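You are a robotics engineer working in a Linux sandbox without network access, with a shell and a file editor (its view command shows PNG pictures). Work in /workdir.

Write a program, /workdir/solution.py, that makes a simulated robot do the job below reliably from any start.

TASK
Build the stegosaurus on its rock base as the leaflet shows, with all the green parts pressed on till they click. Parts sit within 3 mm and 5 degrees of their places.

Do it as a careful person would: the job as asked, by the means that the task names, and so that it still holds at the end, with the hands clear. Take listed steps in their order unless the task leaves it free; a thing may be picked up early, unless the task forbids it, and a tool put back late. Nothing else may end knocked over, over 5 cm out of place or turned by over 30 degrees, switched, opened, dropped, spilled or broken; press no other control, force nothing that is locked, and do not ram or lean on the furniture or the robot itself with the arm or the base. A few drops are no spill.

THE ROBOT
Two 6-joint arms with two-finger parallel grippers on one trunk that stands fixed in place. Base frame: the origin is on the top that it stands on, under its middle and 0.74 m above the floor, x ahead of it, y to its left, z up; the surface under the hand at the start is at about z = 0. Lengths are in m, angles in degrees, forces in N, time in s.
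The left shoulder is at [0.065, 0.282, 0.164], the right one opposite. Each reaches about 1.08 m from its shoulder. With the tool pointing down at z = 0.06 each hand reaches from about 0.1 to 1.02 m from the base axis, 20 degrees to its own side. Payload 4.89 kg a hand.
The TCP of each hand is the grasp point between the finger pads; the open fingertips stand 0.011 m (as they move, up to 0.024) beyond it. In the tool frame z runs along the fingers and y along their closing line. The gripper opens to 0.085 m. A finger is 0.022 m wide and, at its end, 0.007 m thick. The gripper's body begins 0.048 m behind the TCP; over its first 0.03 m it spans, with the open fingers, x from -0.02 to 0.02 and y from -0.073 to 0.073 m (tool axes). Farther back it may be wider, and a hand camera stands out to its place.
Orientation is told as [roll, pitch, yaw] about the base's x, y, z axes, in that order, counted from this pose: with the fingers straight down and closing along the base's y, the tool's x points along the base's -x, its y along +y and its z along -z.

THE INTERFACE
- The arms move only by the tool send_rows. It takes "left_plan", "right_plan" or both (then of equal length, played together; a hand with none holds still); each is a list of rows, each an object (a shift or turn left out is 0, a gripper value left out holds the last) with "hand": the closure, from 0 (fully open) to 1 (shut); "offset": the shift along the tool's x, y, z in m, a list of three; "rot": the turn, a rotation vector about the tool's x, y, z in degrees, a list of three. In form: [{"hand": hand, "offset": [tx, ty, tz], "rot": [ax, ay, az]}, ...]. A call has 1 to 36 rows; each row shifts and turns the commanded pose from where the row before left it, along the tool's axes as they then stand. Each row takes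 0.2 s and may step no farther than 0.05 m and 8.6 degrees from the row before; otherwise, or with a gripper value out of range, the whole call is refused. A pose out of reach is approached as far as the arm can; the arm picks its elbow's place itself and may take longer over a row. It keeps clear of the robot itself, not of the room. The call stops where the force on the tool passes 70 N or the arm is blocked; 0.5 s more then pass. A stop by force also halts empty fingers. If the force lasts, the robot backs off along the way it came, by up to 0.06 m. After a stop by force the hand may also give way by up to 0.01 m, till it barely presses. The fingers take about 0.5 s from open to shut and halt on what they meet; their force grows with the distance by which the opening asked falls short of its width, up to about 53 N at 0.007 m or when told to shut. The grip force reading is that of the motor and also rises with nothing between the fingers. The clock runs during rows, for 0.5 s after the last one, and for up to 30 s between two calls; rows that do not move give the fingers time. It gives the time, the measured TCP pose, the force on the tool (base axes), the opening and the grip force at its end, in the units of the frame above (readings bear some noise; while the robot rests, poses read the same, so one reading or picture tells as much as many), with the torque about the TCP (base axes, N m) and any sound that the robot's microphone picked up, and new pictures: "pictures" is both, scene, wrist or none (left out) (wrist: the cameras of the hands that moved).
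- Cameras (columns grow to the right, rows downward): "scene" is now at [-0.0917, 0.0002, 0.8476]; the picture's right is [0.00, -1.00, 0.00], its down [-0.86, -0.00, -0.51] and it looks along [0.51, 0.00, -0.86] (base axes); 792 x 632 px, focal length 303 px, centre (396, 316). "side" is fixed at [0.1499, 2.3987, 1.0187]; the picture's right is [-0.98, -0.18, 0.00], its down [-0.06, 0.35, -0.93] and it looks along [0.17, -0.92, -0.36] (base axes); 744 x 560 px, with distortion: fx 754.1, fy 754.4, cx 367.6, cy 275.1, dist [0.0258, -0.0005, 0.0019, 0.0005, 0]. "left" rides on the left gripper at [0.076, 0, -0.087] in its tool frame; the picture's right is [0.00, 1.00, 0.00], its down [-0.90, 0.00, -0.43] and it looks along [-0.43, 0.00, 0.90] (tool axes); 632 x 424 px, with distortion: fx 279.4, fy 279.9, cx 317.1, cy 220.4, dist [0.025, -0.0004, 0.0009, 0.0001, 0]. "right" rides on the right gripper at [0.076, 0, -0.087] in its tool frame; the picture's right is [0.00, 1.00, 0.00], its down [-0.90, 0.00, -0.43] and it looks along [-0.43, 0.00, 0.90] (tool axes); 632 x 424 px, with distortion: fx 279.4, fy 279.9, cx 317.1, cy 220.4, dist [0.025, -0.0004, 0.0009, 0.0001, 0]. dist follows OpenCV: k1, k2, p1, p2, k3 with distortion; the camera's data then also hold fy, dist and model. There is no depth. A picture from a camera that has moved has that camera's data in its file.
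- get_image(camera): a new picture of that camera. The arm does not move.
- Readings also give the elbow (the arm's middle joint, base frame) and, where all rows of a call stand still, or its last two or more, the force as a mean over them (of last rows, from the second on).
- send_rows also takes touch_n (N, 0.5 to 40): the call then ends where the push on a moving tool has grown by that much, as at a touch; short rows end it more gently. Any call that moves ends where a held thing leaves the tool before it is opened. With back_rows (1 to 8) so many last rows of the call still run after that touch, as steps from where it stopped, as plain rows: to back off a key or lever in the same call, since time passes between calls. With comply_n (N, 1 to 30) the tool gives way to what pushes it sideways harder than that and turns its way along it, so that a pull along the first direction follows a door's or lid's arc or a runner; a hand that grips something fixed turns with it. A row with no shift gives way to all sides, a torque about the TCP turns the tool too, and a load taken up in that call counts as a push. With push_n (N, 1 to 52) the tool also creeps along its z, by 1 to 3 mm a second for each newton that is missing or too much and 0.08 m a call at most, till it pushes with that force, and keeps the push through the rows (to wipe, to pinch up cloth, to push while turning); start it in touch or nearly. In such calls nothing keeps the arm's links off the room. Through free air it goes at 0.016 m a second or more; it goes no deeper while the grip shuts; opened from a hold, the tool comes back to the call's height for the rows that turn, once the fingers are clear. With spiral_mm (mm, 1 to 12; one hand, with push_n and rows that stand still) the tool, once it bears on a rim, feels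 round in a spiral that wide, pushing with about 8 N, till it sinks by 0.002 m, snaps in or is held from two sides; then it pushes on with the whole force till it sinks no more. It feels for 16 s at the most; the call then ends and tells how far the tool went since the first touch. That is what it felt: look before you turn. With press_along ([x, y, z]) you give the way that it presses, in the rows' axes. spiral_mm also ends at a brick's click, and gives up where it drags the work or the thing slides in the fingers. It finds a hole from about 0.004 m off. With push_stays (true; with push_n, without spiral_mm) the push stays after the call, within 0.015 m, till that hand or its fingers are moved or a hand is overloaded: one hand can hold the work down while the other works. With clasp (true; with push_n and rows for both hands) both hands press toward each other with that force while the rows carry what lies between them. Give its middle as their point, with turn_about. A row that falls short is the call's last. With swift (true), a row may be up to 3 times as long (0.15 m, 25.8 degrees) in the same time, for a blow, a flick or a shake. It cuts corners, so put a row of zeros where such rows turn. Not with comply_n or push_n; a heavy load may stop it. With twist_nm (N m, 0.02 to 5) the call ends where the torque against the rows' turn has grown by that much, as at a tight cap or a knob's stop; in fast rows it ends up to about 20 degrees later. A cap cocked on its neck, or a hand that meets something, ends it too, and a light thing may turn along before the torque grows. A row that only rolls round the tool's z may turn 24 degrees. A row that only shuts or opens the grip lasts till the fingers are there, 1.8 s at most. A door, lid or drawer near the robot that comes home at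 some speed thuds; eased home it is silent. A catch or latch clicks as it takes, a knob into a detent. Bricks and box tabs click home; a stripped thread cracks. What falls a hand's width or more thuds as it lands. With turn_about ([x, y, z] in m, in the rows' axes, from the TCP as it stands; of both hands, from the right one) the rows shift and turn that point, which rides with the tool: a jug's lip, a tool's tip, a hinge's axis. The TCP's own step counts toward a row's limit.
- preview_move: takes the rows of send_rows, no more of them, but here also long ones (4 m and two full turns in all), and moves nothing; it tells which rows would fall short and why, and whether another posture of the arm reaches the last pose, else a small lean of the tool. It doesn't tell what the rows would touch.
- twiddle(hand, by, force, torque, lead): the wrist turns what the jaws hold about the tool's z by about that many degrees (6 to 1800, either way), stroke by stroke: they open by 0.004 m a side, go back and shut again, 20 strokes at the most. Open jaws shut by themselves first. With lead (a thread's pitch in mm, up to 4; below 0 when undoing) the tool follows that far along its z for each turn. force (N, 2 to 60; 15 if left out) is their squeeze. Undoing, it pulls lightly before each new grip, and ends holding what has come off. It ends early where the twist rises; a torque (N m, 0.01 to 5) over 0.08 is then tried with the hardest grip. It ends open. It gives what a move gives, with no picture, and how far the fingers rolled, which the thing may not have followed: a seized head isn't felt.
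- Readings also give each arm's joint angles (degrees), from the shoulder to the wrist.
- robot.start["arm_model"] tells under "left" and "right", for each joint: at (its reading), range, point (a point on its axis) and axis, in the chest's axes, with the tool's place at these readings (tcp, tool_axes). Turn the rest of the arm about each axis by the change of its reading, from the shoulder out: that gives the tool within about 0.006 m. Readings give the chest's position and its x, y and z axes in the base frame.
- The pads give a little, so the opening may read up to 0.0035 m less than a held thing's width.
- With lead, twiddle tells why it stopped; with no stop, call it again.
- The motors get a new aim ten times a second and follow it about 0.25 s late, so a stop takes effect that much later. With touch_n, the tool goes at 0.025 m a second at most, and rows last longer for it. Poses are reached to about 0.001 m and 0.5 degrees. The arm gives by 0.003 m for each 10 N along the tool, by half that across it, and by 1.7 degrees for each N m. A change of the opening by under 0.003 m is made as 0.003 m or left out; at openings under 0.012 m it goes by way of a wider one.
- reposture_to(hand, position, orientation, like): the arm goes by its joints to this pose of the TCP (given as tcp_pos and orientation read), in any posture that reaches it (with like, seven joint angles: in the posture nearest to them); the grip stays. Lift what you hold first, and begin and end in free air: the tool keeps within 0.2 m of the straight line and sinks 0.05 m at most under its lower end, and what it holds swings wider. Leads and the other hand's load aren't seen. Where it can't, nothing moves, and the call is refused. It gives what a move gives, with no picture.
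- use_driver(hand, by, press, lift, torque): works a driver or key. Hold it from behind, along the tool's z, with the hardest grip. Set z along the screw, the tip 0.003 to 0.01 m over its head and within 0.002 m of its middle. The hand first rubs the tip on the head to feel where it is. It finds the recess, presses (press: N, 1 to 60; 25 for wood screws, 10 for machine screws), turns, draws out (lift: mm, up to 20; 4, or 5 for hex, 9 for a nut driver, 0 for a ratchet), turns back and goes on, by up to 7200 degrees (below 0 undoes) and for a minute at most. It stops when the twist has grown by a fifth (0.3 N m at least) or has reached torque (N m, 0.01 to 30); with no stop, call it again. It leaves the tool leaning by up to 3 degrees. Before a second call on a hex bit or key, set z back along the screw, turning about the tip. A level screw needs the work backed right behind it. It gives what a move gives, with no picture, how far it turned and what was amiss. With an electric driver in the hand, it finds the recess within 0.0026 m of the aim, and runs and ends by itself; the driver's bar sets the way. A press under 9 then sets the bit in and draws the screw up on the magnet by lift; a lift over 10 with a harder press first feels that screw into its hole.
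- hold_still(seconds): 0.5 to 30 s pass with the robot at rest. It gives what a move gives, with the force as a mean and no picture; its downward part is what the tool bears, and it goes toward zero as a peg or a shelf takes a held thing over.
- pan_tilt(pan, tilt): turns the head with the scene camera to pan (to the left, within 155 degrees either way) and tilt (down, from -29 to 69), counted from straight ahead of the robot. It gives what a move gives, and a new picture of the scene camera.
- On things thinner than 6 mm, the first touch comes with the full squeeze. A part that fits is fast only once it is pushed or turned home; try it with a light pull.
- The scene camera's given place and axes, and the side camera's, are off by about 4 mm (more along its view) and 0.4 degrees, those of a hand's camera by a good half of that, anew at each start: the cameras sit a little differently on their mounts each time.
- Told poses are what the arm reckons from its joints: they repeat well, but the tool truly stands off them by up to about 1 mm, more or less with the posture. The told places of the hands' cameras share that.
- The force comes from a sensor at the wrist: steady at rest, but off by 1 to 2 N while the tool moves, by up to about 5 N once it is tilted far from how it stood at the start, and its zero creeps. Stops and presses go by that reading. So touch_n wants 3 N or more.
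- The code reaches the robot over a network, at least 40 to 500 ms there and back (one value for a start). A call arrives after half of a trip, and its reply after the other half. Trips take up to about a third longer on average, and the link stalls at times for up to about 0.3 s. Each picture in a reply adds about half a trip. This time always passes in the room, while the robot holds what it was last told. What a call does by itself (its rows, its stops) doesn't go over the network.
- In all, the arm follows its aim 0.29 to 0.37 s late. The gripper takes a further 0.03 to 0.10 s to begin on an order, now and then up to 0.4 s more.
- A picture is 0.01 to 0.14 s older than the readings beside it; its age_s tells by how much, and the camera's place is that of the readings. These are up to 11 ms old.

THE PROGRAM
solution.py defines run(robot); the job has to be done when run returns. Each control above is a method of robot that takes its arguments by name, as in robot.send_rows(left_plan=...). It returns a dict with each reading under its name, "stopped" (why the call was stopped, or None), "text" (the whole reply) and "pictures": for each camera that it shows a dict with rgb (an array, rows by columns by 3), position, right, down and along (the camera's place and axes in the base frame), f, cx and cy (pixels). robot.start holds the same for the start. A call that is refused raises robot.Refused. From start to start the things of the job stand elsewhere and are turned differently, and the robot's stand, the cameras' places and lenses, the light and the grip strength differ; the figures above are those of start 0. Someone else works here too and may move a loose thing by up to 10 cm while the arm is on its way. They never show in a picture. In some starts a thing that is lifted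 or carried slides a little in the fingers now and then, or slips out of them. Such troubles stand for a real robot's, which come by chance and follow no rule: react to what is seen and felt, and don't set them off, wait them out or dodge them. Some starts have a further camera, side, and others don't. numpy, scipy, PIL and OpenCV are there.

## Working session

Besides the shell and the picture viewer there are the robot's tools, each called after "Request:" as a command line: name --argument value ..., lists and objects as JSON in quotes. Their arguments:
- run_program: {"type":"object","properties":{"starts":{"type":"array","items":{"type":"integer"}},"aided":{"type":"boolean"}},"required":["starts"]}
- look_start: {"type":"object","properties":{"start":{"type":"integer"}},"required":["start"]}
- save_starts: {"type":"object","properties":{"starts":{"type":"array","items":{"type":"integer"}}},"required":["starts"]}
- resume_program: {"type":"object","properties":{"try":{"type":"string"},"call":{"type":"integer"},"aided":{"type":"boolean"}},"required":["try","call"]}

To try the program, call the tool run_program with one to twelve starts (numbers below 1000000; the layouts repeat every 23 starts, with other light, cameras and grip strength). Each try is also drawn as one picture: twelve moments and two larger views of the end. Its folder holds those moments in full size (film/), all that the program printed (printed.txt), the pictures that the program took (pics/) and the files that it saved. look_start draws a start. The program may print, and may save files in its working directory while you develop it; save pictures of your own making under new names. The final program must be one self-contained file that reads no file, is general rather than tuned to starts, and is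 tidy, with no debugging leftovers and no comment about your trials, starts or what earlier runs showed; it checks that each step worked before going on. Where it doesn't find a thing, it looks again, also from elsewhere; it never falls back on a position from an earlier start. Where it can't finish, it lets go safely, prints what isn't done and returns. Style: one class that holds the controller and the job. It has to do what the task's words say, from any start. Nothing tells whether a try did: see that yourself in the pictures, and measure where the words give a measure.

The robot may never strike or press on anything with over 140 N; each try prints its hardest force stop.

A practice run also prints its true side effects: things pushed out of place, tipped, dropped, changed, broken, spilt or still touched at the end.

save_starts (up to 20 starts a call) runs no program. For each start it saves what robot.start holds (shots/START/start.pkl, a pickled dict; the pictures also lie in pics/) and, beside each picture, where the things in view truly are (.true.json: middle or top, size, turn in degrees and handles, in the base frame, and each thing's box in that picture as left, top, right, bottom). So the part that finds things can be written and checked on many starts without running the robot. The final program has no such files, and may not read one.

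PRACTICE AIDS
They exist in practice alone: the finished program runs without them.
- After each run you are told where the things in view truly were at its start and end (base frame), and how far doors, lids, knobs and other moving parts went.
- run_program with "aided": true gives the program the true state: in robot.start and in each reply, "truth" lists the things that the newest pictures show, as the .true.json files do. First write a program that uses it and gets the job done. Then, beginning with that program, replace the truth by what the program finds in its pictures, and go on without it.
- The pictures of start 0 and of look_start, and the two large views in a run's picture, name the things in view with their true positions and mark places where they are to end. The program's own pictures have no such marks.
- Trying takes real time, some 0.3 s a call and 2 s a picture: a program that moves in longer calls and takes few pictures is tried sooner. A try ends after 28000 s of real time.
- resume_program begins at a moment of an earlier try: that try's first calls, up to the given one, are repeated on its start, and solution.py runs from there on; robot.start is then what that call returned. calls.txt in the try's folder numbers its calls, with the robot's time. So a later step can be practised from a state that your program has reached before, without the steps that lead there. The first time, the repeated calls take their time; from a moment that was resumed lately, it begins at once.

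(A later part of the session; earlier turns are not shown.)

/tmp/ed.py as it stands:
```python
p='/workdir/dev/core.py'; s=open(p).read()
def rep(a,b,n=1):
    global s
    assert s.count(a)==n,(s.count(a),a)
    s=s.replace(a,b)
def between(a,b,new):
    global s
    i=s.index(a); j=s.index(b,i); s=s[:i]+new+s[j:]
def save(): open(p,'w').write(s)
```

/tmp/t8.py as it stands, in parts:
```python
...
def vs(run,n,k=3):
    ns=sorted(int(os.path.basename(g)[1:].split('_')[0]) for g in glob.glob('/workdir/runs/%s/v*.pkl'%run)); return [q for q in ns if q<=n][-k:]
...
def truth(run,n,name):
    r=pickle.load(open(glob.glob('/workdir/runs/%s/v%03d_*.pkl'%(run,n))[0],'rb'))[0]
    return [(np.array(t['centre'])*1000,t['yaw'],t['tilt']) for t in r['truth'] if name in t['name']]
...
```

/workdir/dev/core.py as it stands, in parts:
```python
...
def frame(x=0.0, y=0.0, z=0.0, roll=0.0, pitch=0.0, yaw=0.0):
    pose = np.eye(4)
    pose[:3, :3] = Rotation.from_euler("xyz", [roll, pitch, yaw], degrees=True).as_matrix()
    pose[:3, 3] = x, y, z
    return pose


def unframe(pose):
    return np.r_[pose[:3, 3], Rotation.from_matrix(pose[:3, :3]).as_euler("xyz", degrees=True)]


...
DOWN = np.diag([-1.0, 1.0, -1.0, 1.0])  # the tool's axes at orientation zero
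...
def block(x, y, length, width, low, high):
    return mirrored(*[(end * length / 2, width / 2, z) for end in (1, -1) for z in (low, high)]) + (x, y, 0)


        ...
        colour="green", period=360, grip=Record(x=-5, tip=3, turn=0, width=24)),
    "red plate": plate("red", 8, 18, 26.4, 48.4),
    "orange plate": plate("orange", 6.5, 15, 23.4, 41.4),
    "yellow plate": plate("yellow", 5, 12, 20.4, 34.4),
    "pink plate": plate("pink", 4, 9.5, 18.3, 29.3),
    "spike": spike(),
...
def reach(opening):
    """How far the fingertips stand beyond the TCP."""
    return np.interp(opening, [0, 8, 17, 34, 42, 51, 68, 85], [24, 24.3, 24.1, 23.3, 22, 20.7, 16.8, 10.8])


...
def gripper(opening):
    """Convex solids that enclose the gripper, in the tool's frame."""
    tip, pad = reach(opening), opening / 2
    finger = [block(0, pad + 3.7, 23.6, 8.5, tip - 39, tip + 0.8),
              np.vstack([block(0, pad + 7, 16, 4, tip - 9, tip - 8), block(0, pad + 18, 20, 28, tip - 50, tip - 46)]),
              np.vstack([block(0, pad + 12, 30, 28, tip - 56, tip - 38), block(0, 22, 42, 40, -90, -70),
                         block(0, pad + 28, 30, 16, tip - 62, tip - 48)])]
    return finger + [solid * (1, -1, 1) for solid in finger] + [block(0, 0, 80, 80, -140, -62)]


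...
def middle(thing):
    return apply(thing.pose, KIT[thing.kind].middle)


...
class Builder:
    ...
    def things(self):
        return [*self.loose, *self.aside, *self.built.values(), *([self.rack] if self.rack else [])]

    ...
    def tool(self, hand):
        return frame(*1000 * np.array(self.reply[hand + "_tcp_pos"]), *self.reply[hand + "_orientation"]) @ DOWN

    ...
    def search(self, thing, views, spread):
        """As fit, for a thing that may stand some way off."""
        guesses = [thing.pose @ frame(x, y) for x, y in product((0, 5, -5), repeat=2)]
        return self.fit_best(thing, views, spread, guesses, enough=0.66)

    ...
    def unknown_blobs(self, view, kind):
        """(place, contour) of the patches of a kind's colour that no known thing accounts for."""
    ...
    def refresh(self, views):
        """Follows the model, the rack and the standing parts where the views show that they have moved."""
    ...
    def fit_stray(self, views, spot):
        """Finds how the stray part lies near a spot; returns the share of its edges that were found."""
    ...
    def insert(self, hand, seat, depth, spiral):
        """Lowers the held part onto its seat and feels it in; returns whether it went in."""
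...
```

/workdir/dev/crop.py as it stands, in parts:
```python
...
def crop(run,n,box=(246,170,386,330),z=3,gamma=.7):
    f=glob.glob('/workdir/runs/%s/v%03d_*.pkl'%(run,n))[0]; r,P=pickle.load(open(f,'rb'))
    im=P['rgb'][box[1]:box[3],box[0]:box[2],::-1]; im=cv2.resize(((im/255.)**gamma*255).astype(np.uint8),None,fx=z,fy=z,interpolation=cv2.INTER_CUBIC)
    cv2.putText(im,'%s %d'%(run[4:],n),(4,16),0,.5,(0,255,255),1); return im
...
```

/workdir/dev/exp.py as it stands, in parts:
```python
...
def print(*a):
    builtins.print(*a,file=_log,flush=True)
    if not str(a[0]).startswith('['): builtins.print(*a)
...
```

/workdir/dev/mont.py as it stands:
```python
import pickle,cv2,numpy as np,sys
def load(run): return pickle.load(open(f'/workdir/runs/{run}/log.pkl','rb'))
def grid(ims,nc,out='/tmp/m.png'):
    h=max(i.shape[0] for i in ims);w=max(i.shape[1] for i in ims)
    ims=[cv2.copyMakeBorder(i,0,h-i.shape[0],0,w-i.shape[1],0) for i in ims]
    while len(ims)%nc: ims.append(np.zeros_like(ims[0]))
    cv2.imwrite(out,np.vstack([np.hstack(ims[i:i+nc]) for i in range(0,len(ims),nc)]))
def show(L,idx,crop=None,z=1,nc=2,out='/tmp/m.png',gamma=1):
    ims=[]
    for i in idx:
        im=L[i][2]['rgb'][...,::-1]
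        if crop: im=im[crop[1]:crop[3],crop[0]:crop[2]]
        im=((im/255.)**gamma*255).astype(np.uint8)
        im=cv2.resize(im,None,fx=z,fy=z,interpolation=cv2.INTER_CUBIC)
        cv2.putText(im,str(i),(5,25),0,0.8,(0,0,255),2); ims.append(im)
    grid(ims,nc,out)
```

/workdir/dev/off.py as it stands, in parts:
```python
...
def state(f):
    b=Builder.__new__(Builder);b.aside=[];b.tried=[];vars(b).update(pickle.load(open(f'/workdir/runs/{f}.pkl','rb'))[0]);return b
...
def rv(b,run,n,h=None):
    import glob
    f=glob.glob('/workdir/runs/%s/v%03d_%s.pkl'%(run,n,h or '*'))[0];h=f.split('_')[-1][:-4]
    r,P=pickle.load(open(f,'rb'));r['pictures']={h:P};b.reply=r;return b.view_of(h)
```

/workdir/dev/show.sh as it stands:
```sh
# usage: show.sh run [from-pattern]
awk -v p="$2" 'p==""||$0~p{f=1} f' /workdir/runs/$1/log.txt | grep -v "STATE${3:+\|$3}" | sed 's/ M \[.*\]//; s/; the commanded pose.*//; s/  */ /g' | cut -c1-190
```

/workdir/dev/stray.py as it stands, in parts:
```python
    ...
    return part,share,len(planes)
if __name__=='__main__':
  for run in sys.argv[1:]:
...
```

```bash
cd /workdir && sh dev/show.sh 035_start21 "===== belly" "agree\|stock" | head -50; grep -n SLIDE runs/035_start21/log.txt
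```

```text
[339 689] ===== belly
[342 693] grasp (0, 70) gap 32.1
[343 696] fit belly 0.75 [ 517.74 -372.98 -0.19 0.01 -0.63 92.86] d [ 0.11 -0.15 -0.26 -0.01 -0.3 -0.01] 
[346 701] closed right w 56 open 58.0 off [ 0.21 0.46 0.37 -0.3 0.1 0.16]
[350 708] DROP belly [499.57 -34.51 86.71]
belly, attempt 1: forced drop
[357 718] STANDUP
[364 732] best base 0.69 [462.28 -51.28 -0.08 -0.17 -0.31 113.45] d [-0.11 1.22 1.22 0.29 -0.16 -0.16]
[364 732] best rack 0.72 [533.29 280.8 1.02 -0.29 0.03 -89.21] d [-0.18 0.25 -0.11 -0.02 0.04 -0.79]
[364 732] STRAY belly [499.57 -34.51 86.71] 0.00 [499.5 -34.5 71.71 0.21 -0.13 113.85] right mid [499.57 -34.51 86.71]
[381 762] best base 0.81 [463.2 -51.66 0.03 -0.12 0.12 113.41] d [-0.71 -0.69 0.11 0.05 0.43 -0.04]
[381 762] best rack 0.00 [533.29 280.8 1.02 -0.29 0.03 -89.21] d [ 0. 0. 0. -0. 0. 0.]
[381 762] STRAY belly [296.68 -81.29 10. ] 0.31 [294.89 -90.52 13.83 0.04 -0.05 -97.19] right mid [294.88 -90.51 28.83]
[402 815] best base 0.75 [462.95 -51.58 0.06 0.17 0.11 113.37] d [ 0.17 0.2 0.04 0.29 -0. -0.04]
[402 815] best rack 0.00 [533.29 280.8 1.02 -0.29 0.03 -89.21] d [ 0. 0. 0. -0. 0. 0.]
[402 815] STRAY belly [315.07 -54.67 10. ] 0.30 [294.83 -90.83 13.76 0.02 0.01 -97.37] right mid [294.83 -90.84 28.76]
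[417 855] best base 0.78 [463.15 -51.47 -0.12 -0.4 0.08 113.28] d [ 0.03 -0.23 -0.18 -0.57 -0.04 -0.09]
[417 855] best rack 0.00 [533.29 280.8 1.02 -0.29 0.03 -89.21] d [ 0. 0. 0. -0. 0. 0.]
[417 855] STRAY belly [298.31 -32.78 10. ] 0.27 [294.79 -90.43 13.87 0.02 0.09 -97.17] right mid [294.78 -90.45 28.87]
[424 885] best base 0.78 [463.35 -51.32 -0.17 -0.35 -0.01 113.54] d [ 0.06 -0.25 -0.05 0.05 -0.09 0.25]
[424 885] best rack 0.00 [533.29 280.8 1.02 -0.29 0.03 -89.21] d [ 0. 0. 0. -0. 0. 0.]
[424 885] STRAY belly [ 304.37 -108.86 10. ] 0.38 [290.47 -87.92 9.66 -24.35 -2.27 -95.13] right mid [296.68 -87.93 23.31]
belly, attempt 2: the stray belly is not to be seen
belly, attempt 3: no standing belly is to be seen
[464 956] STANDUP
[471 970] best base 0.75 [462.48 -50.94 -0.08 -0.15 -0.28 113.44] d [ 0.7 0.65 0.09 0.2 -0.27 -0.09]
[471 970] best rack 0.69 [532.58 281.24 0.82 -0.27 0.04 -88.87] d [-0.44 -0.7 -0.2 0.02 0. 0.34]
[471 970] STRAY belly [463.27 -51.36 14.83] 0.00 [463.35 -51.32 -0.17 -0.35 -0.01 113.54] right mid [463.27 -51.36 14.83]
[478 987] best base 0.66 [462.28 -51.27 -0.18 -0.19 -0.42 113.42] d [-0.22 0.32 -0.09 -0.04 -0.14 -0.02]
[478 987] best rack 0.73 [531.98 281.56 0.71 -0.31 0.07 -88.57] d [-0.33 -0.6 -0.12 -0.04 0.03 0.3 ]
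[478 987] STRAY belly [499.36 -33.96 24.14] 0.00 [463.35 -51.32 -0.17 -0.35 -0.01 113.54] right mid [463.27 -51.36 14.83]
[495 1016] best base 0.80 [463.34 -51.4 -0.27 -0.34 0.21 113.39] d [-0.54 -0.93 -0.09 -0.14 0.63 -0.03]
[495 1016] best rack 0.00 [531.98 281.56 0.71 -0.31 0.07 -88.57] d [-0. -0. -0. -0. 0. 0.]
[495 1016] STRAY belly [297.69 -82.87 10. ] 0.31 [293.91 -92.52 14. -0.01 0.04 82.83] right mid [293.91 -92.51 29. ]
[516 1069] best base 0.72 [463.1 -51.51 0.06 -0.27 0.16 113.34] d [-0.01 0.27 0.33 0.07 -0.04 -0.04]
[516 1069] best rack 0.00 [531.98 281.56 0.71 -0.31 0.07 -88.57] d [-0. -0. -0. -0. 0. 0.]
[516 1069] STRAY belly [313.15 -53.7 10. ] 0.33 [294.64 -88.47 13.9 -0.01 -0.05 79.67] right mid [294.63 -88.48 28.9 ]
[531 1108] best base 0.73 [463.18 -51.51 -0.16 -0.61 0.19 113.32] d [-0.03 -0.07 -0.22 -0.35 0.02 -0.02]
[531 1108] best rack 0.00 [531.98 281.56 0.71 -0.31 0.07 -88.57] d [-0. -0. -0. -0. 0. 0.]
[531 1108] STRAY belly [299.96 -31.76 10. ] 0.31 [297.34 -90.61 13.9 0.02 -0.08 81.23] right mid [297.34 -90.63 28.9 ]
[538 1138] best base 0.80 [463.37 -51.06 -0.08 -0.49 0.12 113.47] d [ 0.33 -0.36 0.08 0.12 -0.07 0.15]
[538 1138] best rack 0.00 [531.98 281.56 0.71 -0.31 0.07 -88.57] d [-0. -0. -0. -0. 0. 0.]
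[538 1138] STRAY belly [ 301.16 -108.96 10. ] 0.29 [294.31 -89.13 13.95 -0.01 -0.07 80.15] right mid [294.31 -89.15 28.95]
belly, attempt 4: the stray belly is not to be seen
belly, attempt 5: no standing belly is to be seen
[578 1212] STANDUP
[585 1225] best base 0.77 [462.44 -51. -0.14 -0.14 -0.18 113.43] d [ 0.43 0.83 -0.05 0.35 -0.29 -0.04]
[585 1225] best rack 0.71 [532.34 281.11 0.66 -0.28 0.07 -88.79] d [ 0.45 0.35 -0.04 0.04 0. -0.21]
[585 1225] STRAY belly [463.24 -51.09 14.92] 0.00 [463.37 -51.06 -0.08 -0.49 0.12 113.47] right mid [463.24 -51.09 14.92]
[602 1254] best base 0.81 [463.16 -51.54 -0.12 -0.15 0.05 113.47] d [-0.78 -0.45 0.02 -0.01 0.23 0.04]
6:[7 15] SLIDE [ 290. -140.    0.    0.    0.   86.] [299.77  -0.34   0.     0.     0.    86.  ]
358:[1019 2228] SLIDE [298.    1.    0.    0.    0.   85.5] [ 290. -140.    0.    0.    0.   86.]
```

```bash
cd /workdir && cat > /tmp/t9.py <<'E'
exec(open('/tmp/t8.py').read().split("if __name__")[0])
run='035_start41'
last=None
for f in sorted(glob.glob('/workdir/runs/%s/v*.pkl'%run),key=lambda g:int(os.path.basename(g)[1:].split('_')[0])):
    n=int(os.path.basename(f)[1:].split('_')[0]); r=pickle.load(open(f,'rb'))[0]
    t=[(np.array(t['centre'])*1000,t['yaw']) for t in r['truth'] if 'base' in t['name']]
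    if t and (last is None or norm(t[0][0]-last)>2): print(n,r['time'],t,np.array(r['right_tcp_pos'])*1000); last=t[0][0]
E
python3 /tmp/t9.py; sed -n 170,186p runs/035_start41/calls.txt | cut -c1-220
```

```text
1 1.1 [(array([477., -41.,  11.]), 107.0)] [ 526.5 -192.6  334.7]
179 377.2 [(array([461., -56.,  11.]), 115.0)] [479.5   6.4  98.7]
193 423.6 [(array([445., -46.,  11.]), 127.0)] [456.5  64.7 100.5]
266 607.6 [(array([402., -64.,  68.]), 107.0)] [405.3 -16.9 116.1]
267 609.5 [(array([479., -41.,  67.]), 106.0)] [483.3   5.1 115.8]
269 613.9 [(array([ 432., -283.,  276.]), 90.0)] [ 459.1 -239.4  320.1]
271 619.5 [(array([ 389., -247.,  276.]), 41.0)] [ 440.1 -240.4  320.4]
273 625.0 [(array([ 542., -342.,  273.]), 90.0)] [ 570.  -300.1  319.1]
275 629.9 [(array([ 393., -423.,  274.]), 91.0)] [ 420.2 -380.5  319.5]
277 635.1 [(array([ 533., -163.,  273.]), 91.0)] [ 559.  -120.1  319.8]
279 640.9 [(array([ 575., -483.,  272.]), 92.0)] [ 601.4 -440.6  319.6]
303 676.3 [(array([ 341., -165.,   11.]), 92.0)] [ 350.7 -121.3   97.4]
903 1791.1 [(array([ 348., -168.,   11.]), 90.0)] [ 500.3 -331.2  320. ]
170 352.8 s preview_move
171 353.1 s preview_move
172 359.8 s send_rows
173 360.3 s preview_move
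174 364.5 s send_rows
175 364.9 s preview_move
176 369.1 s send_rows
177 370.1 s preview_move
178 370.4 s preview_move
179 377.2 s send_rows
180 377.7 s preview_move
181 381.8 s send_rows
182 382.3 s preview_move
183 386.4 s send_rows
184 390.8 s preview_move
185 391.1 s preview_move
186 397.8 s send_rows
```

```bash
cd /workdir && cat > /tmp/t9.py <<'E'
exec(open('/tmp/t8.py').read().split("if __name__")[0])
run='035_start21'
b=state(run+'/stand_357')
ims=[]
for n in (381,424):
    for k in vs(run,n):
        v=rv(b,run,k); im=np.clip(v.image[...,::-1],0,255).astype(np.uint8).copy(); print(k,unframe(v.tool@DOWN),truth(run,k,'belly'))
        for spot,c in b.unknown_blobs(v,'belly'): cv2.polylines(im,[c.astype(np.int32)],1,(0,0,255),1)
        ims.append(im)
cv2.imwrite('/tmp/m.png',np.hstack([np.vstack(ims[:3]),np.vstack(ims[3:])]))
E
python3 /tmp/t9.py
```

```text
377 [310.  -82.   99.5   0.   -0.3 -89.7] [(array([298., -91.,  28.]), 86.0, 44)]
379 [309.9 -82.   99.6  -0.   -0.3  19.6] [(array([298., -91.,  28.]), 86.0, 44)]
381 [310.2 -81.6  99.4   0.4  -0.1 130.1] [(array([298., -91.,  28.]), 86.0, 44)]
420 [ 309.7 -109.5   99.     0.1    0.3  -89.8] [(array([298., -91.,  28.]), 86.0, 44)]
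422 [ 309.8 -109.6  100.4   -0.1    0.3   20. ] [(array([298., -91.,  28.]), 86.0, 44)]
424 [ 309.7 -108.7  100.     0.     0.3  130. ] [(array([298., -91.,  28.]), 86.0, 44)]
```

View /tmp/m.png

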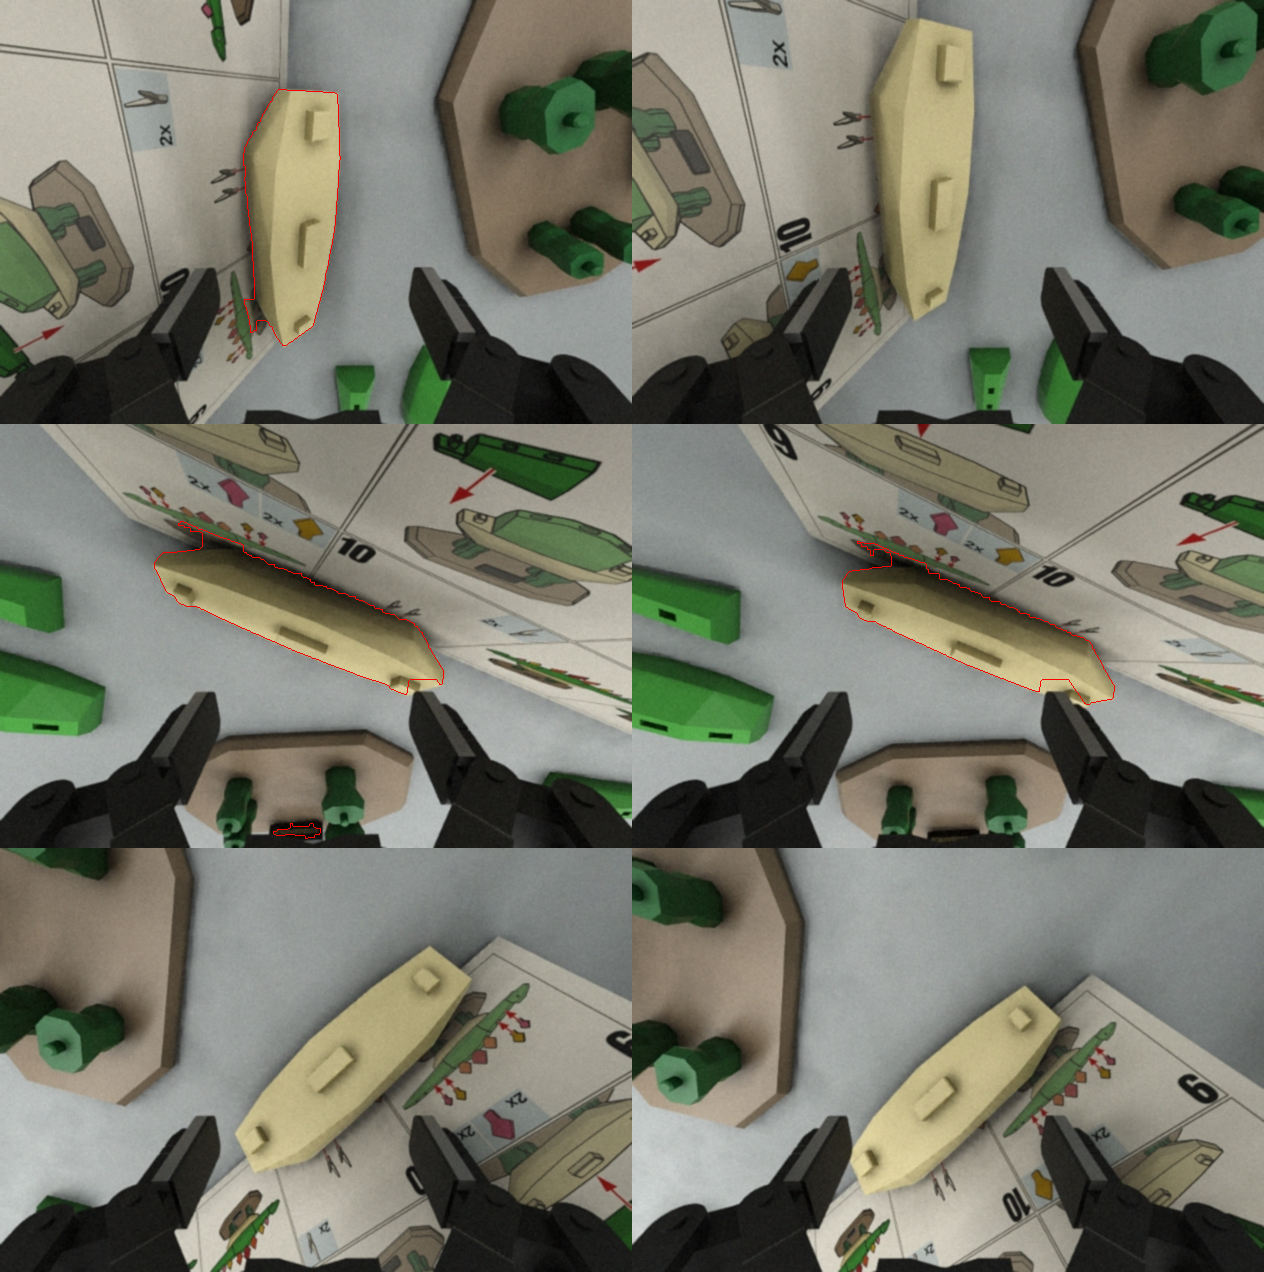

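```bash
cd /workdir && cat > /tmp/t9.py <<'E'
exec(open('/tmp/t8.py').read().split("if __name__")[0])
run='035_start41'
b=state(run+'/stand_148')
ims=[]
for n in (155,183):
    for k in vs(run,n):
        v=rv(b,run,k); im=np.clip(v.image[...,::-1],0,255).astype(np.uint8).copy(); print(k,unframe(v.tool@DOWN),truth(run,k,'leg'))
        for spot,c in b.unknown_blobs(v,'thick leg'): cv2.polylines(im,[c.astype(np.int32)],1,(0,0,255),1); print('   ',spot)
        ims.append(im)
cv2.imwrite('/tmp/m.png',np.hstack([np.vstack(ims[:3]),np.vstack(ims[3:])]))
E
python3 /tmp/t9.py
```

```text
151 [405.2 -16.9  98.   -0.1  -0.1 -90. ] [(array([502., -82.,  36.]), 106.0, 0), (array([476., -90.,  36.]), 106.0, 0), (array([481.,   6.,  72.]), 103.0, 0), (array([481.,   6.,  36.]), 107.0, 0)]
    [513.51 -16.37  34.  ]
153 [406.2 -15.4  99.5   0.   -0.1  20.1] [(array([502., -82.,  36.]), 106.0, 0), (array([476., -90.,  36.]), 106.0, 0), (array([481.,   6.,  72.]), 103.0, 0), (array([481.,   6.,  36.]), 107.0, 0)]
    [569.73  35.24  10.  ]
155 [406.2 -15.4  99.1  -0.1   0.1 129.8] [(array([502., -82.,  36.]), 106.0, 0), (array([476., -90.,  36.]), 106.0, 0), (array([481.,   6.,  72.]), 103.0, 0), (array([481.,   6.,  36.]), 107.0, 0)]
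    [499.35  54.96  10.  ]
179 [479.5   6.4  98.7  -0.1  -0.2 -89.8] [(array([491., -93.,  36.]), 115.0, 0), (array([ 466., -104.,   36.]), 114.0, 0), (array([458.,  -9.,  72.]), 103.0, 0), (array([458.,  -8.,  36.]), 115.0, 0)]
    [ 491.29 -120.48   16.31]
181 [479.3   6.3 101.    0.   -0.2  20.2] [(array([491., -93.,  36.]), 115.0, 0), (array([ 466., -104.,   36.]), 114.0, 0), (array([458.,  -9.,  72.]), 103.0, 0), (array([458.,  -8.,  36.]), 115.0, 0)]
    [ 507.39 -111.27   17.12]
    [475.4   -8.33  17.61]
    [ 469.1  -114.21   17.19]
183 [479.6   6.3  99.   -0.1  -0.1 130. ] [(array([491., -93.,  36.]), 115.0, 0), (array([ 466., -104.,   36.]), 114.0, 0), (array([458.,  -9.,  72.]), 103.0, 0), (array([458.,  -8.,  36.]), 115.0, 0)]
    [434.71   8.51  16.94]
    [ 468.33 -113.52   17.39]
```

View /tmp/m.png

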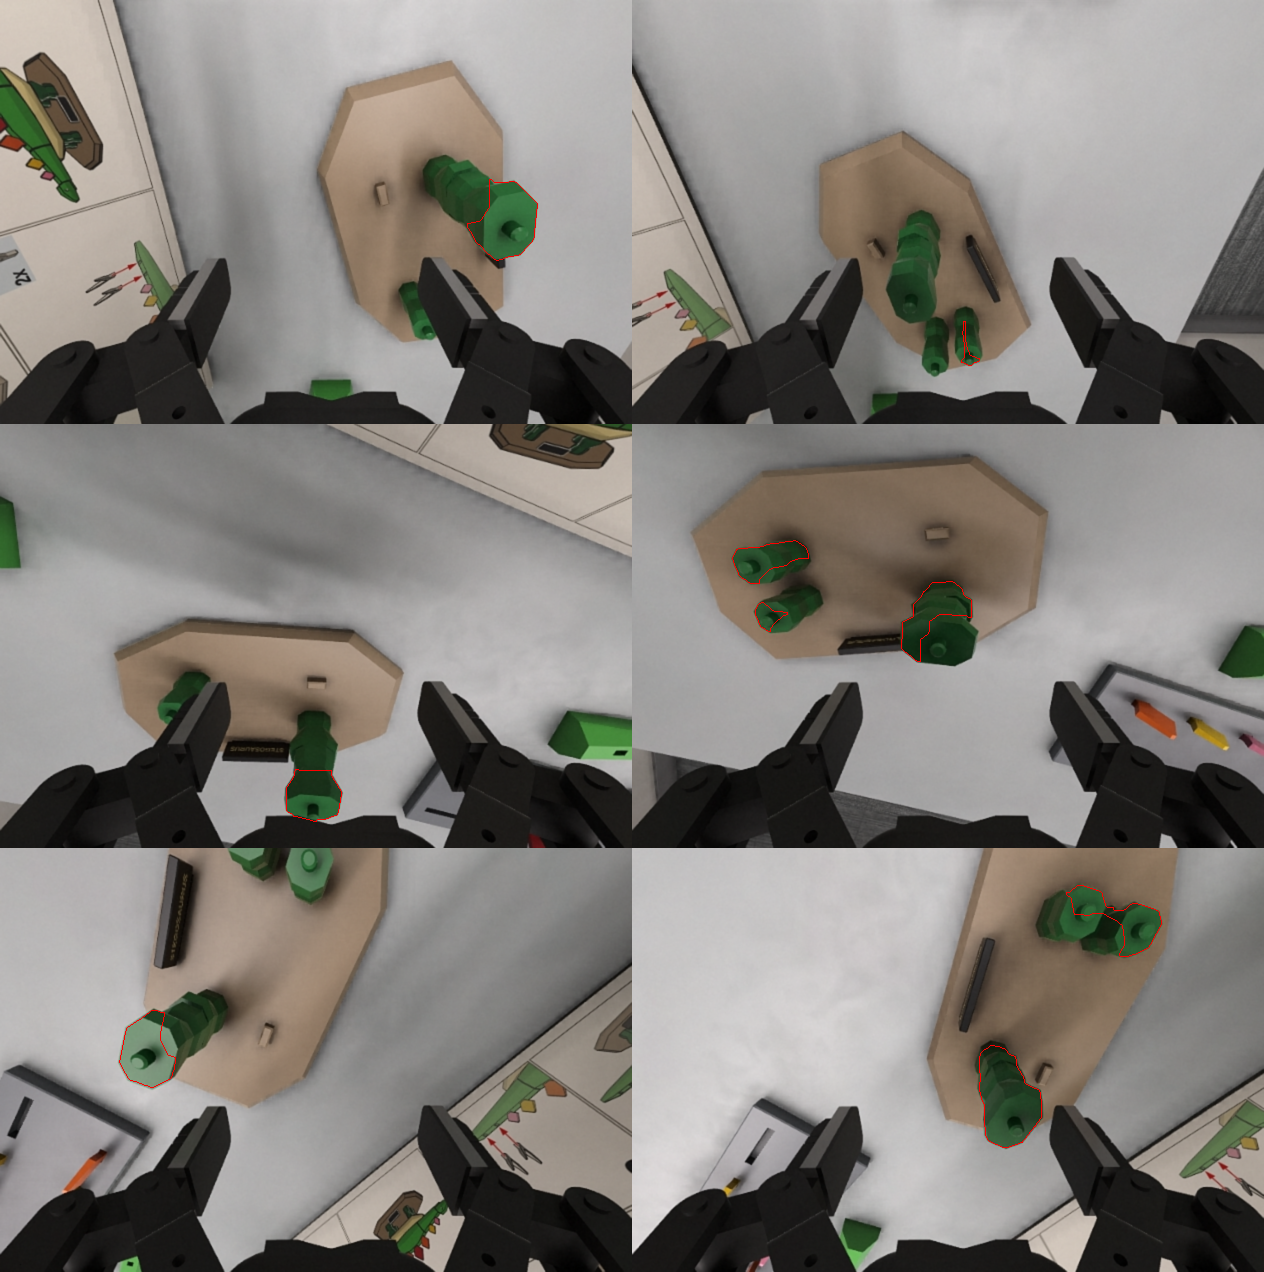

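```bash
cd /workdir && cp dev/core.py dev/core_v6.py && cat > /tmp/e1.py <<'E'
exec(open('/tmp/ed.py').read())
rep('''    tip, pad = reach(opening), opening / 2
''','''    tip, pad = reach(opening), opening / 2
    out, back = (np.interp(opening, [0, 50, 85], places) for places in ([55.5, 61.5, 62.1], [-64, -76.3, -87.8]))
''')
rep('''                         block(0, pad + 28, 30, 16, tip - 62, tip - 48)])]
''','''                         block(0, pad + 28, 30, 16, tip - 62, tip - 48), block(0, out, 26, 15, back - 7, back + 7)])]
''')
save()
E
python3 /tmp/e1.py; cat /tmp/t_all.py /tmp/t6.py; ls runs | tr '\n' ' ' | tail -c 900
```

```text
import sys; sys.path.insert(0,'/workdir/dev')
from off import *
import glob,re,os
for f in sorted(glob.glob('/workdir/runs/032_start*/log.txt')+glob.glob('/workdir/runs/028_start19/log.txt')):
    run=f.split('/')[-2]; st=None; seen=set()
    for l in open(f):
        m=re.match(r'\[(\d+) \d+\]\s+STANDUP',l)
        if m: st='stand_'+m[1]
        m=re.match(r'\[(\d+) \d+\]\s+STRAY (.*?) \[(.*?)\] ([\d.]+) \[(.*?)\]',l)
        if m:
            n=int(m[1]); spot=np.array(m[3].split(),float); old=np.array(m[5].split(),float)
            key=(m[2],tuple((spot[:2]/20).round()))
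            if key in seen: continue
            seen.add(key)
            ns=sorted(int(os.path.basename(g)[1:4]) for g in glob.glob('/workdir/runs/%s/v*.pkl'%run)); ns=[k for k in ns if k<=n][-3:]
            b=state(run+'/'+st); b.tried=[]; vs=[rv(b,run,k) for k in ns]; t=time.time(); b.refresh(vs); r=b.fit_stray(vs,spot)
            d=norm(middle(b.stray)-apply(frame(*old),KIT[m[2]].middle))
            print(run,n,m[2],'old',m[4],'new %.2f'%r,'moved %.1f'%d,unframe(b.stray.pose).round(0),'%.1fs'%(time.time()-t))
import sys; sys.path.insert(0,'/workdir/dev')
from off import *
import glob,re,os
# replays the choice of pinch for all logged PINCH lines
for f in sorted(glob.glob('/workdir/runs/033_start*/log.txt')):
    run=f.split('/')[-2]; st=None; lines=open(f).read().split('\n'); seen=set()
    for i,l in enumerate(lines):
        m=re.match(r'\[(\d+) \d+\]\s+STANDUP',l)
        if m: st='stand_'+m[1]
        m=re.match(r'\[(\d+) \d+\]\s+PINCH (\w+) \[(.*?)\] (.*)',l)
        if m:
            n=int(m[1]); ns=sorted(int(os.path.basename(g)[1:].split('_')[0]) for g in glob.glob('/workdir/runs/%s/v*.pkl'%run)); k=[k for k in ns if k<=n][-1]
            b=state(run+'/'+st); b.tried=[]; rv(b,run,k); b.reaches=lambda *a:True; b.park=lambda *a,**k:None
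            part=b.stray; part.pose=frame(*np.array(m[3].split(),float))
            key=(part.kind,round(part.pose[2,2],1),tuple((part.pose[:2,3]//40)))
            if key in seen: continue
            seen.add(key)
            t=time.time(); r=b.choose_pinch(m[2],part); 
            hold=r and inv(part.pose)@r[1]
            print(run,n,part.kind,unframe(part.pose).round(),'OLD',re.sub(r'\s+',' ',m[4].split(']',1)[-1]),'|',re.sub(r'\s+',' ',lines[i+1])[11:40],'\n      NEW',r and (r[2],unframe(hold@DOWN).round(),'stand' if can_stand(hold,r[2]) else 'hand' if b.taking_grips(part.kind,hold,r[2]) else 'move'),'%.1fs'%(time.time()-t))
010_start6 010_start7 010_start8 010_start9 011_start5 012_start5 013_start5 014_start5 015_start5 016_start5 017_start5 018_start5 019_start5 020_start5 021_start0 021_start12 021_start7 021_start8 022_start12 022_start19 022_start7 022_start8 023_start1 024_start16 024_start19 024_start20 024_start8 025_start16 025_start19 025_start20 025_start8 026_start0 026_start12 026_start17 026_start8 027_start0 027_start17 027_start5 027_start8 028_start15 028_start19 028_start21 028_start22 028_start3 028_start4 028_start6 028_start9 029_start3 030_start21 031_start21 031_start3 031_start6 031_start9 032_start24 032_start25 032_start30 032_start33 032_start34 032_start36 032_start37 032_start40 032_start41 032_start42 032_start43 032_start45 033_start30 033_start41 033_start43 033_start45 034_start41 035_start12 035_start19 035_start21 035_start30 035_start37 035_start41 035_start43 035_start6 
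```

```bash
cd /workdir && cat > /tmp/t9.py <<'E'
exec(open('/tmp/t8.py').read().split("if __name__")[0])
r=pickle.load(open(glob.glob('/workdir/runs/035_start21/v381_*.pkl')[0],'rb'))[0]
for t in r['truth']: print(t)
E
python3 /tmp/t9.py | cut -c1-260; grep -c STRAY runs/03[345]*/log.txt
```

```text
{'name': 'rock base', 'centre': [0.464, -0.049, 0.011], 'size': [0.222, 0.12, 0.021], 'yaw': 114.0, 'tilt': 0, 'foot_top_z': [0.0, 0.021]}
{'name': 'model belly', 'centre': [0.298, -0.091, 0.028], 'size': [0.172, 0.058, 0.031], 'yaw': 86.0, 'tilt': 44, 'foot_top_z': [-0.006, 0.063]}
{'name': 'red back plate', 'centre': [0.561, 0.282, 0.03], 'size': [0.036, 0.005, 0.049], 'yaw': 92.0, 'tilt': 0, 'foot_top_z': [0.005, 0.054]}
{'name': 'orange back plate', 'centre': [0.504, 0.18, 0.026], 'size': [0.03, 0.005, 0.042], 'yaw': 92.0, 'tilt': 0, 'foot_top_z': [0.005, 0.047]}
{'name': 'orange back plate', 'centre': [0.5, 0.33, 0.026], 'size': [0.03, 0.005, 0.042], 'yaw': 92.0, 'tilt': 0, 'foot_top_z': [0.005, 0.047]}
{'name': 'yellow back plate', 'centre': [0.563, 0.232, 0.023], 'size': [0.024, 0.005, 0.035], 'yaw': 92.0, 'tilt': 0, 'foot_top_z': [0.005, 0.04]}
{'name': 'pink back plate', 'centre': [0.501, 0.28, 0.02], 'size': [0.019, 0.005, 0.03], 'yaw': 92.0, 'tilt': 0, 'foot_top_z': [0.005, 0.035]}
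{'name': 'yellow back plate', 'centre': [0.503, 0.23, 0.023], 'size': [0.024, 0.005, 0.035], 'yaw': 92.0, 'tilt': 0, 'foot_top_z': [0.005, 0.04]}
{'name': 'pink back plate', 'centre': [0.56, 0.331, 0.02], 'size': [0.019, 0.005, 0.03], 'yaw': 92.0, 'tilt': 0, 'foot_top_z': [0.005, 0.035]}
{'name': 'tail spike', 'centre': [0.498, 0.38, 0.024], 'size': [0.005, 0.034, 0.037], 'yaw': 92.0, 'tilt': 0, 'foot_top_z': [0.005, 0.042]}
{'name': 'tail spike', 'centre': [0.558, 0.381, 0.024], 'size': [0.005, 0.034, 0.037], 'yaw': 92.0, 'tilt': 0, 'foot_top_z': [0.005, 0.042]}
{'name': 'title plaque', 'centre': [0.505, -0.033, 0.019], 'size': [0.052, 0.005, 0.025], 'yaw': 114.0, 'tilt': 0, 'foot_top_z': [0.006, 0.031]}
{'name': 'thin leg', 'centre': [0.493, -0.087, 0.036], 'size': [0.022, 0.017, 0.043], 'yaw': 113.0, 'tilt': 0, 'foot_top_z': [0.014, 0.057]}
{'name': 'thin leg', 'centre': [0.468, -0.098, 0.036], 'size': [0.022, 0.017, 0.043], 'yaw': -67.0, 'tilt': 0, 'foot_top_z': [0.014, 0.057]}
{'name': 'thick leg', 'centre': [0.462, -0.002, 0.036], 'size': [0.034, 0.02, 0.043], 'yaw': 113.0, 'tilt': 0, 'foot_top_z': [0.014, 0.057]}
{'name': 'thick leg', 'centre': [0.427, -0.017, 0.036], 'size': [0.034, 0.02, 0.043], 'yaw': -66.0, 'tilt': 0, 'foot_top_z': [0.014, 0.057]}
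runs/033_start30/log.txt:27
runs/033_start41/log.txt:38
runs/033_start43/log.txt:44
runs/033_start45/log.txt:28
runs/035_start12/log.txt:35
runs/035_start19/log.txt:66
runs/035_start21/log.txt:46
runs/035_start30/log.txt:34
runs/035_start37/log.txt:32
runs/035_start41/log.txt:33
runs/035_start43/log.txt:95
runs/035_start6/log.txt:25
```

```bash
cd /workdir && cat > dev/bench.py <<'E'
# refits all logged strays of the aided runs and compares with the truth: bench.py TAG [kind-regex] [run-regex]
import sys; sys.path.insert(0,'/workdir/dev')
import os; os.environ['OMP_NUM_THREADS']=os.environ['OPENBLAS_NUM_THREADS']='1'
from off import *
import glob,re
from multiprocessing import Pool
cv2.setNumThreads(0)
NAME={'thin leg':'thin leg','thick leg':'thick leg','belly':'model belly','plaque':'plaque','spike':'spike','red plate':'red back','orange plate':'orange back','yellow plate':'yellow back','pink plate':'pink back'}
def vs(run,n,k=3):
    ns=sorted(int(os.path.basename(g)[1:].split('_')[0]) for g in glob.glob('/workdir/runs/%s/v*.pkl'%run)); return [q for q in ns if q<=n][-k:]
def cases():
    out=[]
    for f in sorted(glob.glob('/workdir/runs/0[3-9]*_start*/log.txt')):
        run=f.split('/')[-2]; st=None; seen={}; pose=None
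        if run<'033': continue
        for l in open(f):
            m=re.match(r'\[(\d+) \d+\]\s+STANDUP',l)
            if m: st='stand_'+m[1]; pose=None
            m=re.match(r'\[(\d+) \d+\]\s+set \[(.*?)\]',l)
            if m: pose=np.array(m[2].split(),float)
            m=re.match(r'\[(\d+) \d+\]\s+STRAY (.*?) \[(.*?)\] ([\d.]+) \[(.*?)\]',l)
            if m and st:
                n=int(m[1]); spot=np.array(m[3].split(),float); ks=vs(run,n)
                r=pickle.load(open(glob.glob('/workdir/runs/%s/v%03d_*.pkl'%(run,ks[-1]))[0],'rb'))[0]
                if 'truth' not in r: break
                T={}
                for k in ks:
                    r=pickle.load(open(glob.glob('/workdir/runs/%s/v%03d_*.pkl'%(run,k))[0],'rb'))[0]
                    for t in r['truth']:
                        if NAME.get(m[2],m[2]) in t['name'] and (m[2]!='back' or 'plate' not in t['name']) and (m[2]!='tail' or 'spike' not in t['name']): T[tuple(t['centre'])]=t['tilt']
                b=state(run+'/'+st)
                T=[(1000*np.array(c),tilt) for c,tilt in T.items() if all(norm(middle(t)-1000*np.array(c))>9 for t in b.things() if t.kind==m[2])]
                T.sort(key=lambda t:norm((t[0]-spot)[:2]))
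                key=(m[2],tuple((spot[:2]/25).round()),tuple(T[0][0].round()) if T else None)
                if key in seen: continue
                seen[key]=1
                out.append(dict(run=run,n=n,st=st,ks=ks,kind=m[2],spot=spot,pose=pose,T=T,old=float(m[4])))
    return out
def setup(c):
    b=state(c['run']+'/'+c['st']); b.tried=[]
    if c['pose'] is not None: b.stray.pose=frame(*c['pose'])
    b.find_model=lambda h:None
    return b,[rv(b,c['run'],k) for k in c['ks']]
def one(c):
    b,v=setup(c); t=time.time(); b.refresh(v); r=b.fit_stray(v,c['spot'])
    d=min((norm(middle(b.stray)-T) for T,_ in c['T']),default=999); near=min((norm((T-c['spot'])[:2]) for T,_ in c['T']),default=999)
    return dict(c,share=r,err=d,near=near,fit=unframe(b.stray.pose),t=time.time()-t)
def verdict(r): return 'ok' if r['share']>=.5 and r['err']<3.5 else 'FALSE' if r['share']>=.5 else 'MISS' if r['near']<45 else 'none'
def line(r): return '%s %s %d %s share %.2f err %.1f near %.0f tilt %s spot %s fit %s %.0fs'%(verdict(r),r['run'],r['n'],r['kind'],r['share'],r['err'],r['near'],r['T'][0][1] if r['T'] else '-',r['spot'].round(),r['fit'].round(),r['t'])
if __name__=='__main__':
    if not os.path.exists('/tmp/cases.pkl'): pickle.dump(cases(),open('/tmp/cases.pkl','wb'))
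    C=[c for c in pickle.load(open('/tmp/cases.pkl','rb')) if re.search((sys.argv+[''])[2],c['kind']) and re.search((sys.argv+['',''])[3],c['run'])]
    R=Pool(2).map(one,C,1); pickle.dump(R,open('/tmp/bench_%s.pkl'%sys.argv[1],'wb'))
    for r in R:
        if verdict(r) in('FALSE','MISS'): print(re.sub(' +',' ',line(r)))
    import collections; print(collections.Counter(map(verdict,R)),'time %.0f'%sum(r['t'] for r in R))
E
time python3 dev/bench.py a
```

```text
FALSE 033_start30 129 plaque share 0.51 err 10.9 near 7 tilt 22 spot [587. 216. 10.] fit [591. 222. 0. -0. -0. -67.] 2s
MISS 033_start30 499 thick leg share 0.00 err 5.1 near 4 tilt 0 spot [ 469. -120. 32.] fit [ 469. -120. 11. 0. -0. 90.] 3s
MISS 033_start30 558 thick leg share 0.00 err 3.2 near 2 tilt 0 spot [ 501. -150. 34.] fit [ 501. -150. 12. 0. -0. 90.] 3s
MISS 033_start30 599 thick leg share 0.00 err 31.0 near 22 tilt 0 spot [471. -60. 58.] fit [470. -60. 37. 0. 1. 90.] 3s
MISS 033_start30 674 thick leg share 0.00 err 2.7 near 1 tilt 0 spot [470. 1. 39.] fit [470. 1. 17. -0. -0. 90.] 3s
MISS 033_start30 746 thick leg share 0.00 err 62.4 near 43 tilt 0 spot [351. -59. 81.] fit [351. -59. 59. 0. 0. 90.] 1s
MISS 033_start30 753 thick leg share 0.00 err 62.4 near 7 tilt 0 spot [371. -89. 10.] fit [351. -59. 59. 0. 0. 90.] 3s
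MISS 033_start30 821 thick leg share 0.00 err 3.9 near 3 tilt 0 spot [ 410. -120. 33.] fit [ 410. -120. 12. 0. -0. 90.] 3s
MISS 033_start30 885 thick leg share 0.00 err 5.2 near 4 tilt 0 spot [380. -31. 32.] fit [380. -30. 11. 0. -0. 90.] 3s
MISS 033_start30 946 thick leg share 0.00 err 2.4 near 2 tilt 0 spot [ 531. -120. 35.] fit [ 531. -119. 13. 0. -1. 90.] 3s
MISS 033_start30 984 thick leg share 0.00 err 1.1 near 1 tilt 0 spot [379. 90. 36.] fit [380. 90. 14. -0. -0. 90.] 3s
FALSE 033_start41 741 tail share 0.88 err 999.0 near 999 tilt - spot [406. 286. 139.] fit [422. 226. -0. 0. 0. 104.] 2s
FALSE 033_start41 808 head share 0.84 err 999.0 near 999 tilt - spot [ 378. -471. 10.] fit [ 389. -467. 19. 126. -19. -2.] 2s
FALSE 033_start41 846 head share 0.82 err 999.0 near 999 tilt - spot [531. 30. 10.] fit [531. 45. -0. -0. -0. 90.] 1s
FALSE 033_start43 153 plaque share 0.58 err 4.5 near 8 tilt 90 spot [539. 108. 10.] fit [536. 113. 2. -90. -0. 162.] 2s
MISS 033_start43 167 plaque share 0.30 err 24.4 near 42 tilt 90 spot [540. 142. 10.] fit [518. 105. 26. 85. -90. 75.] 2s
FALSE 033_start43 333 plaque share 0.77 err 999.0 near 999 tilt - spot [351. 90. 14.] fit [ 350. 89. 24. -180. -0. 90.] 5s
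FALSE 033_start43 1077 head share 0.86 err 999.0 near 999 tilt - spot [ 379. -471. 10.] fit [ 377. -481. 11. -91. 2. -69.] 1s
FALSE 033_start43 1110 head share 0.83 err 999.0 near 999 tilt - spot [ 511. -165. 10.] fit [ 512. -152. 11. 89. 3. 58.] 2s
FALSE 033_start43 1137 head share 0.84 err 999.0 near 999 tilt - spot [ 476. -143. 10.] fit [ 467. -134. 11. 89. 3. 109.] 2s
FALSE 033_start43 1218 head share 0.79 err 999.0 near 999 tilt - spot [ 500. -270. 8.] fit [ 501. -280. -0. -0. -0. -90.] 1s
FALSE 033_start45 604 head share 0.84 err 999.0 near 999 tilt - spot [ 457. -340. 10.] fit [ 452. -346. 23. -180. -24. -103.] 1s
FALSE 033_start45 639 head share 0.76 err 999.0 near 999 tilt - spot [ 381. -180. 9.] fit [ 382. -168. -0. -0. -0. 90.] 1s
FALSE 033_start45 672 head share 0.80 err 999.0 near 999 tilt - spot [ 427. -201. 120.] fit [ 415. -208. -0. 0. -0. 80.] 1s
FALSE 035_start19 316 head share 0.77 err 999.0 near 999 tilt - spot [ 388. -154. 121.] fit [ 349. -135. 10. -89. 3. -105.] 1s
FALSE 035_start19 355 head share 0.80 err 999.0 near 999 tilt - spot [380. 60. 11.] fit [380. 74. -0. 0. -0. 90.] 1s
FALSE 035_start19 1083 spike share 0.59 err 186.3 near 315 tilt 90 spot [609. 102. 10.] fit [ 643. 254. 1. -44. 26. -165.] 2s
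FALSE 035_start19 1161 spike share 0.62 err 204.4 near 107 tilt 90 spot [606. 312. 10.] fit [ 635. 238. 43. -118. 15. -162.] 2s
MISS 035_start19 1233 spike share 0.45 err 0.8 near 8 tilt 115 spot [575. 415. 14.] fit [554. 408. 13. 175. 90. 178.] 5s
MISS 035_start19 1240 spike share 0.31 err 14.9 near 21 tilt 0 spot [470. 382. 10.] fit [ 479. 377. 50. -180. 0. 108.] 6s
MISS 035_start19 1247 spike share 0.22 err 8.1 near 30 tilt 0 spot [521. 380. 10.] fit [560. 406. 13. 8. 90. 39.] 0s
MISS 035_start21 381 belly share 0.31 err 3.3 near 10 tilt 44 spot [297. -81. 10.] fit [295. -91. 14. 0. -0. -97.] 17s
MISS 035_start21 402 belly share 0.00 err 217.4 near 40 tilt 44 spot [315. -55. 10.] fit [500. -34. 72. 0. -0. 114.] 0s
MISS 035_start21 424 belly share 0.00 err 217.4 near 19 tilt 44 spot [ 304. -109. 10.] fit [500. -34. 72. 0. -0. 114.] 0s
FALSE 035_start30 80 plaque share 0.64 err 4.0 near 28 tilt 90 spot [560. 119. 10.] fit [ 571. 144. 2. -90. -0. -139.] 2s
FALSE 035_start37 425 neck share 0.83 err 999.0 near 999 tilt - spot [427. -95. 10.] fit [ 401. -113. 23. -127. 9. -140.] 3s
FALSE 035_start37 463 neck share 0.80 err 999.0 near 999 tilt - spot [ 380. -180. 14.] fit [ 380. -145. -0. 0. -0. 90.] 2s
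MISS 035_start41 162 thick leg share 0.06 err 85.8 near 40 tilt 0 spot [514. -17. 34.] fit [406. -16. 14. 0. -0. 107.] 0s
MISS 035_start41 169 thick leg share 0.06 err 86.9 near 35 tilt 0 spot [462. -24. 18.] fit [405. -16. 14. 0. 0. 113.] 0s
MISS 035_start41 183 thick leg share 0.07 err 52.5 near 26 tilt 0 spot [480. 6. 62.] fit [406. -16. 14. 0. 0. 111.] 1s
MISS 035_start41 190 thick leg share 0.13 err 51.2 near 28 tilt 0 spot [435. 8. 18.] fit [407. -15. 14. -0. 0. 105.] 1s
MISS 035_start41 307 thick leg share 0.00 err 10.5 near 6 tilt 0 spot [ 351. -119. 44.] fit [ 351. -119. 23. 0. -1. 90.] 3s
MISS 035_start41 328 thick leg share 0.00 err 10.5 near 37 tilt 0 spot [365. -85. 10.] fit [ 351. -119. 23. 0. -1. 90.] 3s
MISS 035_start41 349 thick leg share 0.00 err 10.5 near 31 tilt 0 spot [337. -97. 10.] fit [ 351. -119. 23. 0. -1. 90.] 3s
MISS 035_start43 368 belly share 0.00 err 198.5 near 41 tilt 0 spot [ 509. -239. 10.] fit [546. -92. 72. 0. -0. 56.] 0s
MISS 035_start43 741 red plate share 0.00 err 81.7 near 42 tilt 1 spot [439. 180. 95.] fit [439. 180. 71. -0. 0. 90.] 1s
FALSE 035_start43 1579 spike share 0.55 err 161.3 near 128 tilt 90 spot [661. 144. 10.] fit [694. 108. 21. -95. -9. -1.] 4s
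FALSE 035_start43 1593 spike share 0.52 err 162.8 near 88 tilt 90 spot [654. 187. 10.] fit [693. 107. 13. -89. -11. -5.] 3s
FALSE 035_start43 1628 spike share 0.56 err 160.7 near 230 tilt 90 spot [670. 38. 10.] fit [694. 109. 3. -74. 3. 4.] 3s
FALSE 035_start43 1722 spike share 0.59 err 185.9 near 186 tilt 90 spot [724. 119. 22.] fit [ 723. 103. 31. 115. 14. -179.] 3s
FALSE 035_start43 1802 spike share 0.61 err 189.0 near 186 tilt 90 spot [741. 136. 8.] fit [742. 113. 6. 77. 22. 180.] 3s
FALSE 035_start43 1845 spike share 0.54 err 191.2 near 105 tilt 90 spot [695. 213. 10.] fit [ 746. 114. 10. 84. 17. -177.] 3s
FALSE 035_start43 1866 spike share 0.51 err 188.8 near 189 tilt 90 spot [698. 96. 10.] fit [741. 115. 4. 70. 0. 179.] 3s
Counter({'ok': 174, 'none': 162, 'FALSE': 27, 'MISS': 26}) time 756
real	6m27.023s
user	12m32.099s
sys	0m7.083s
```

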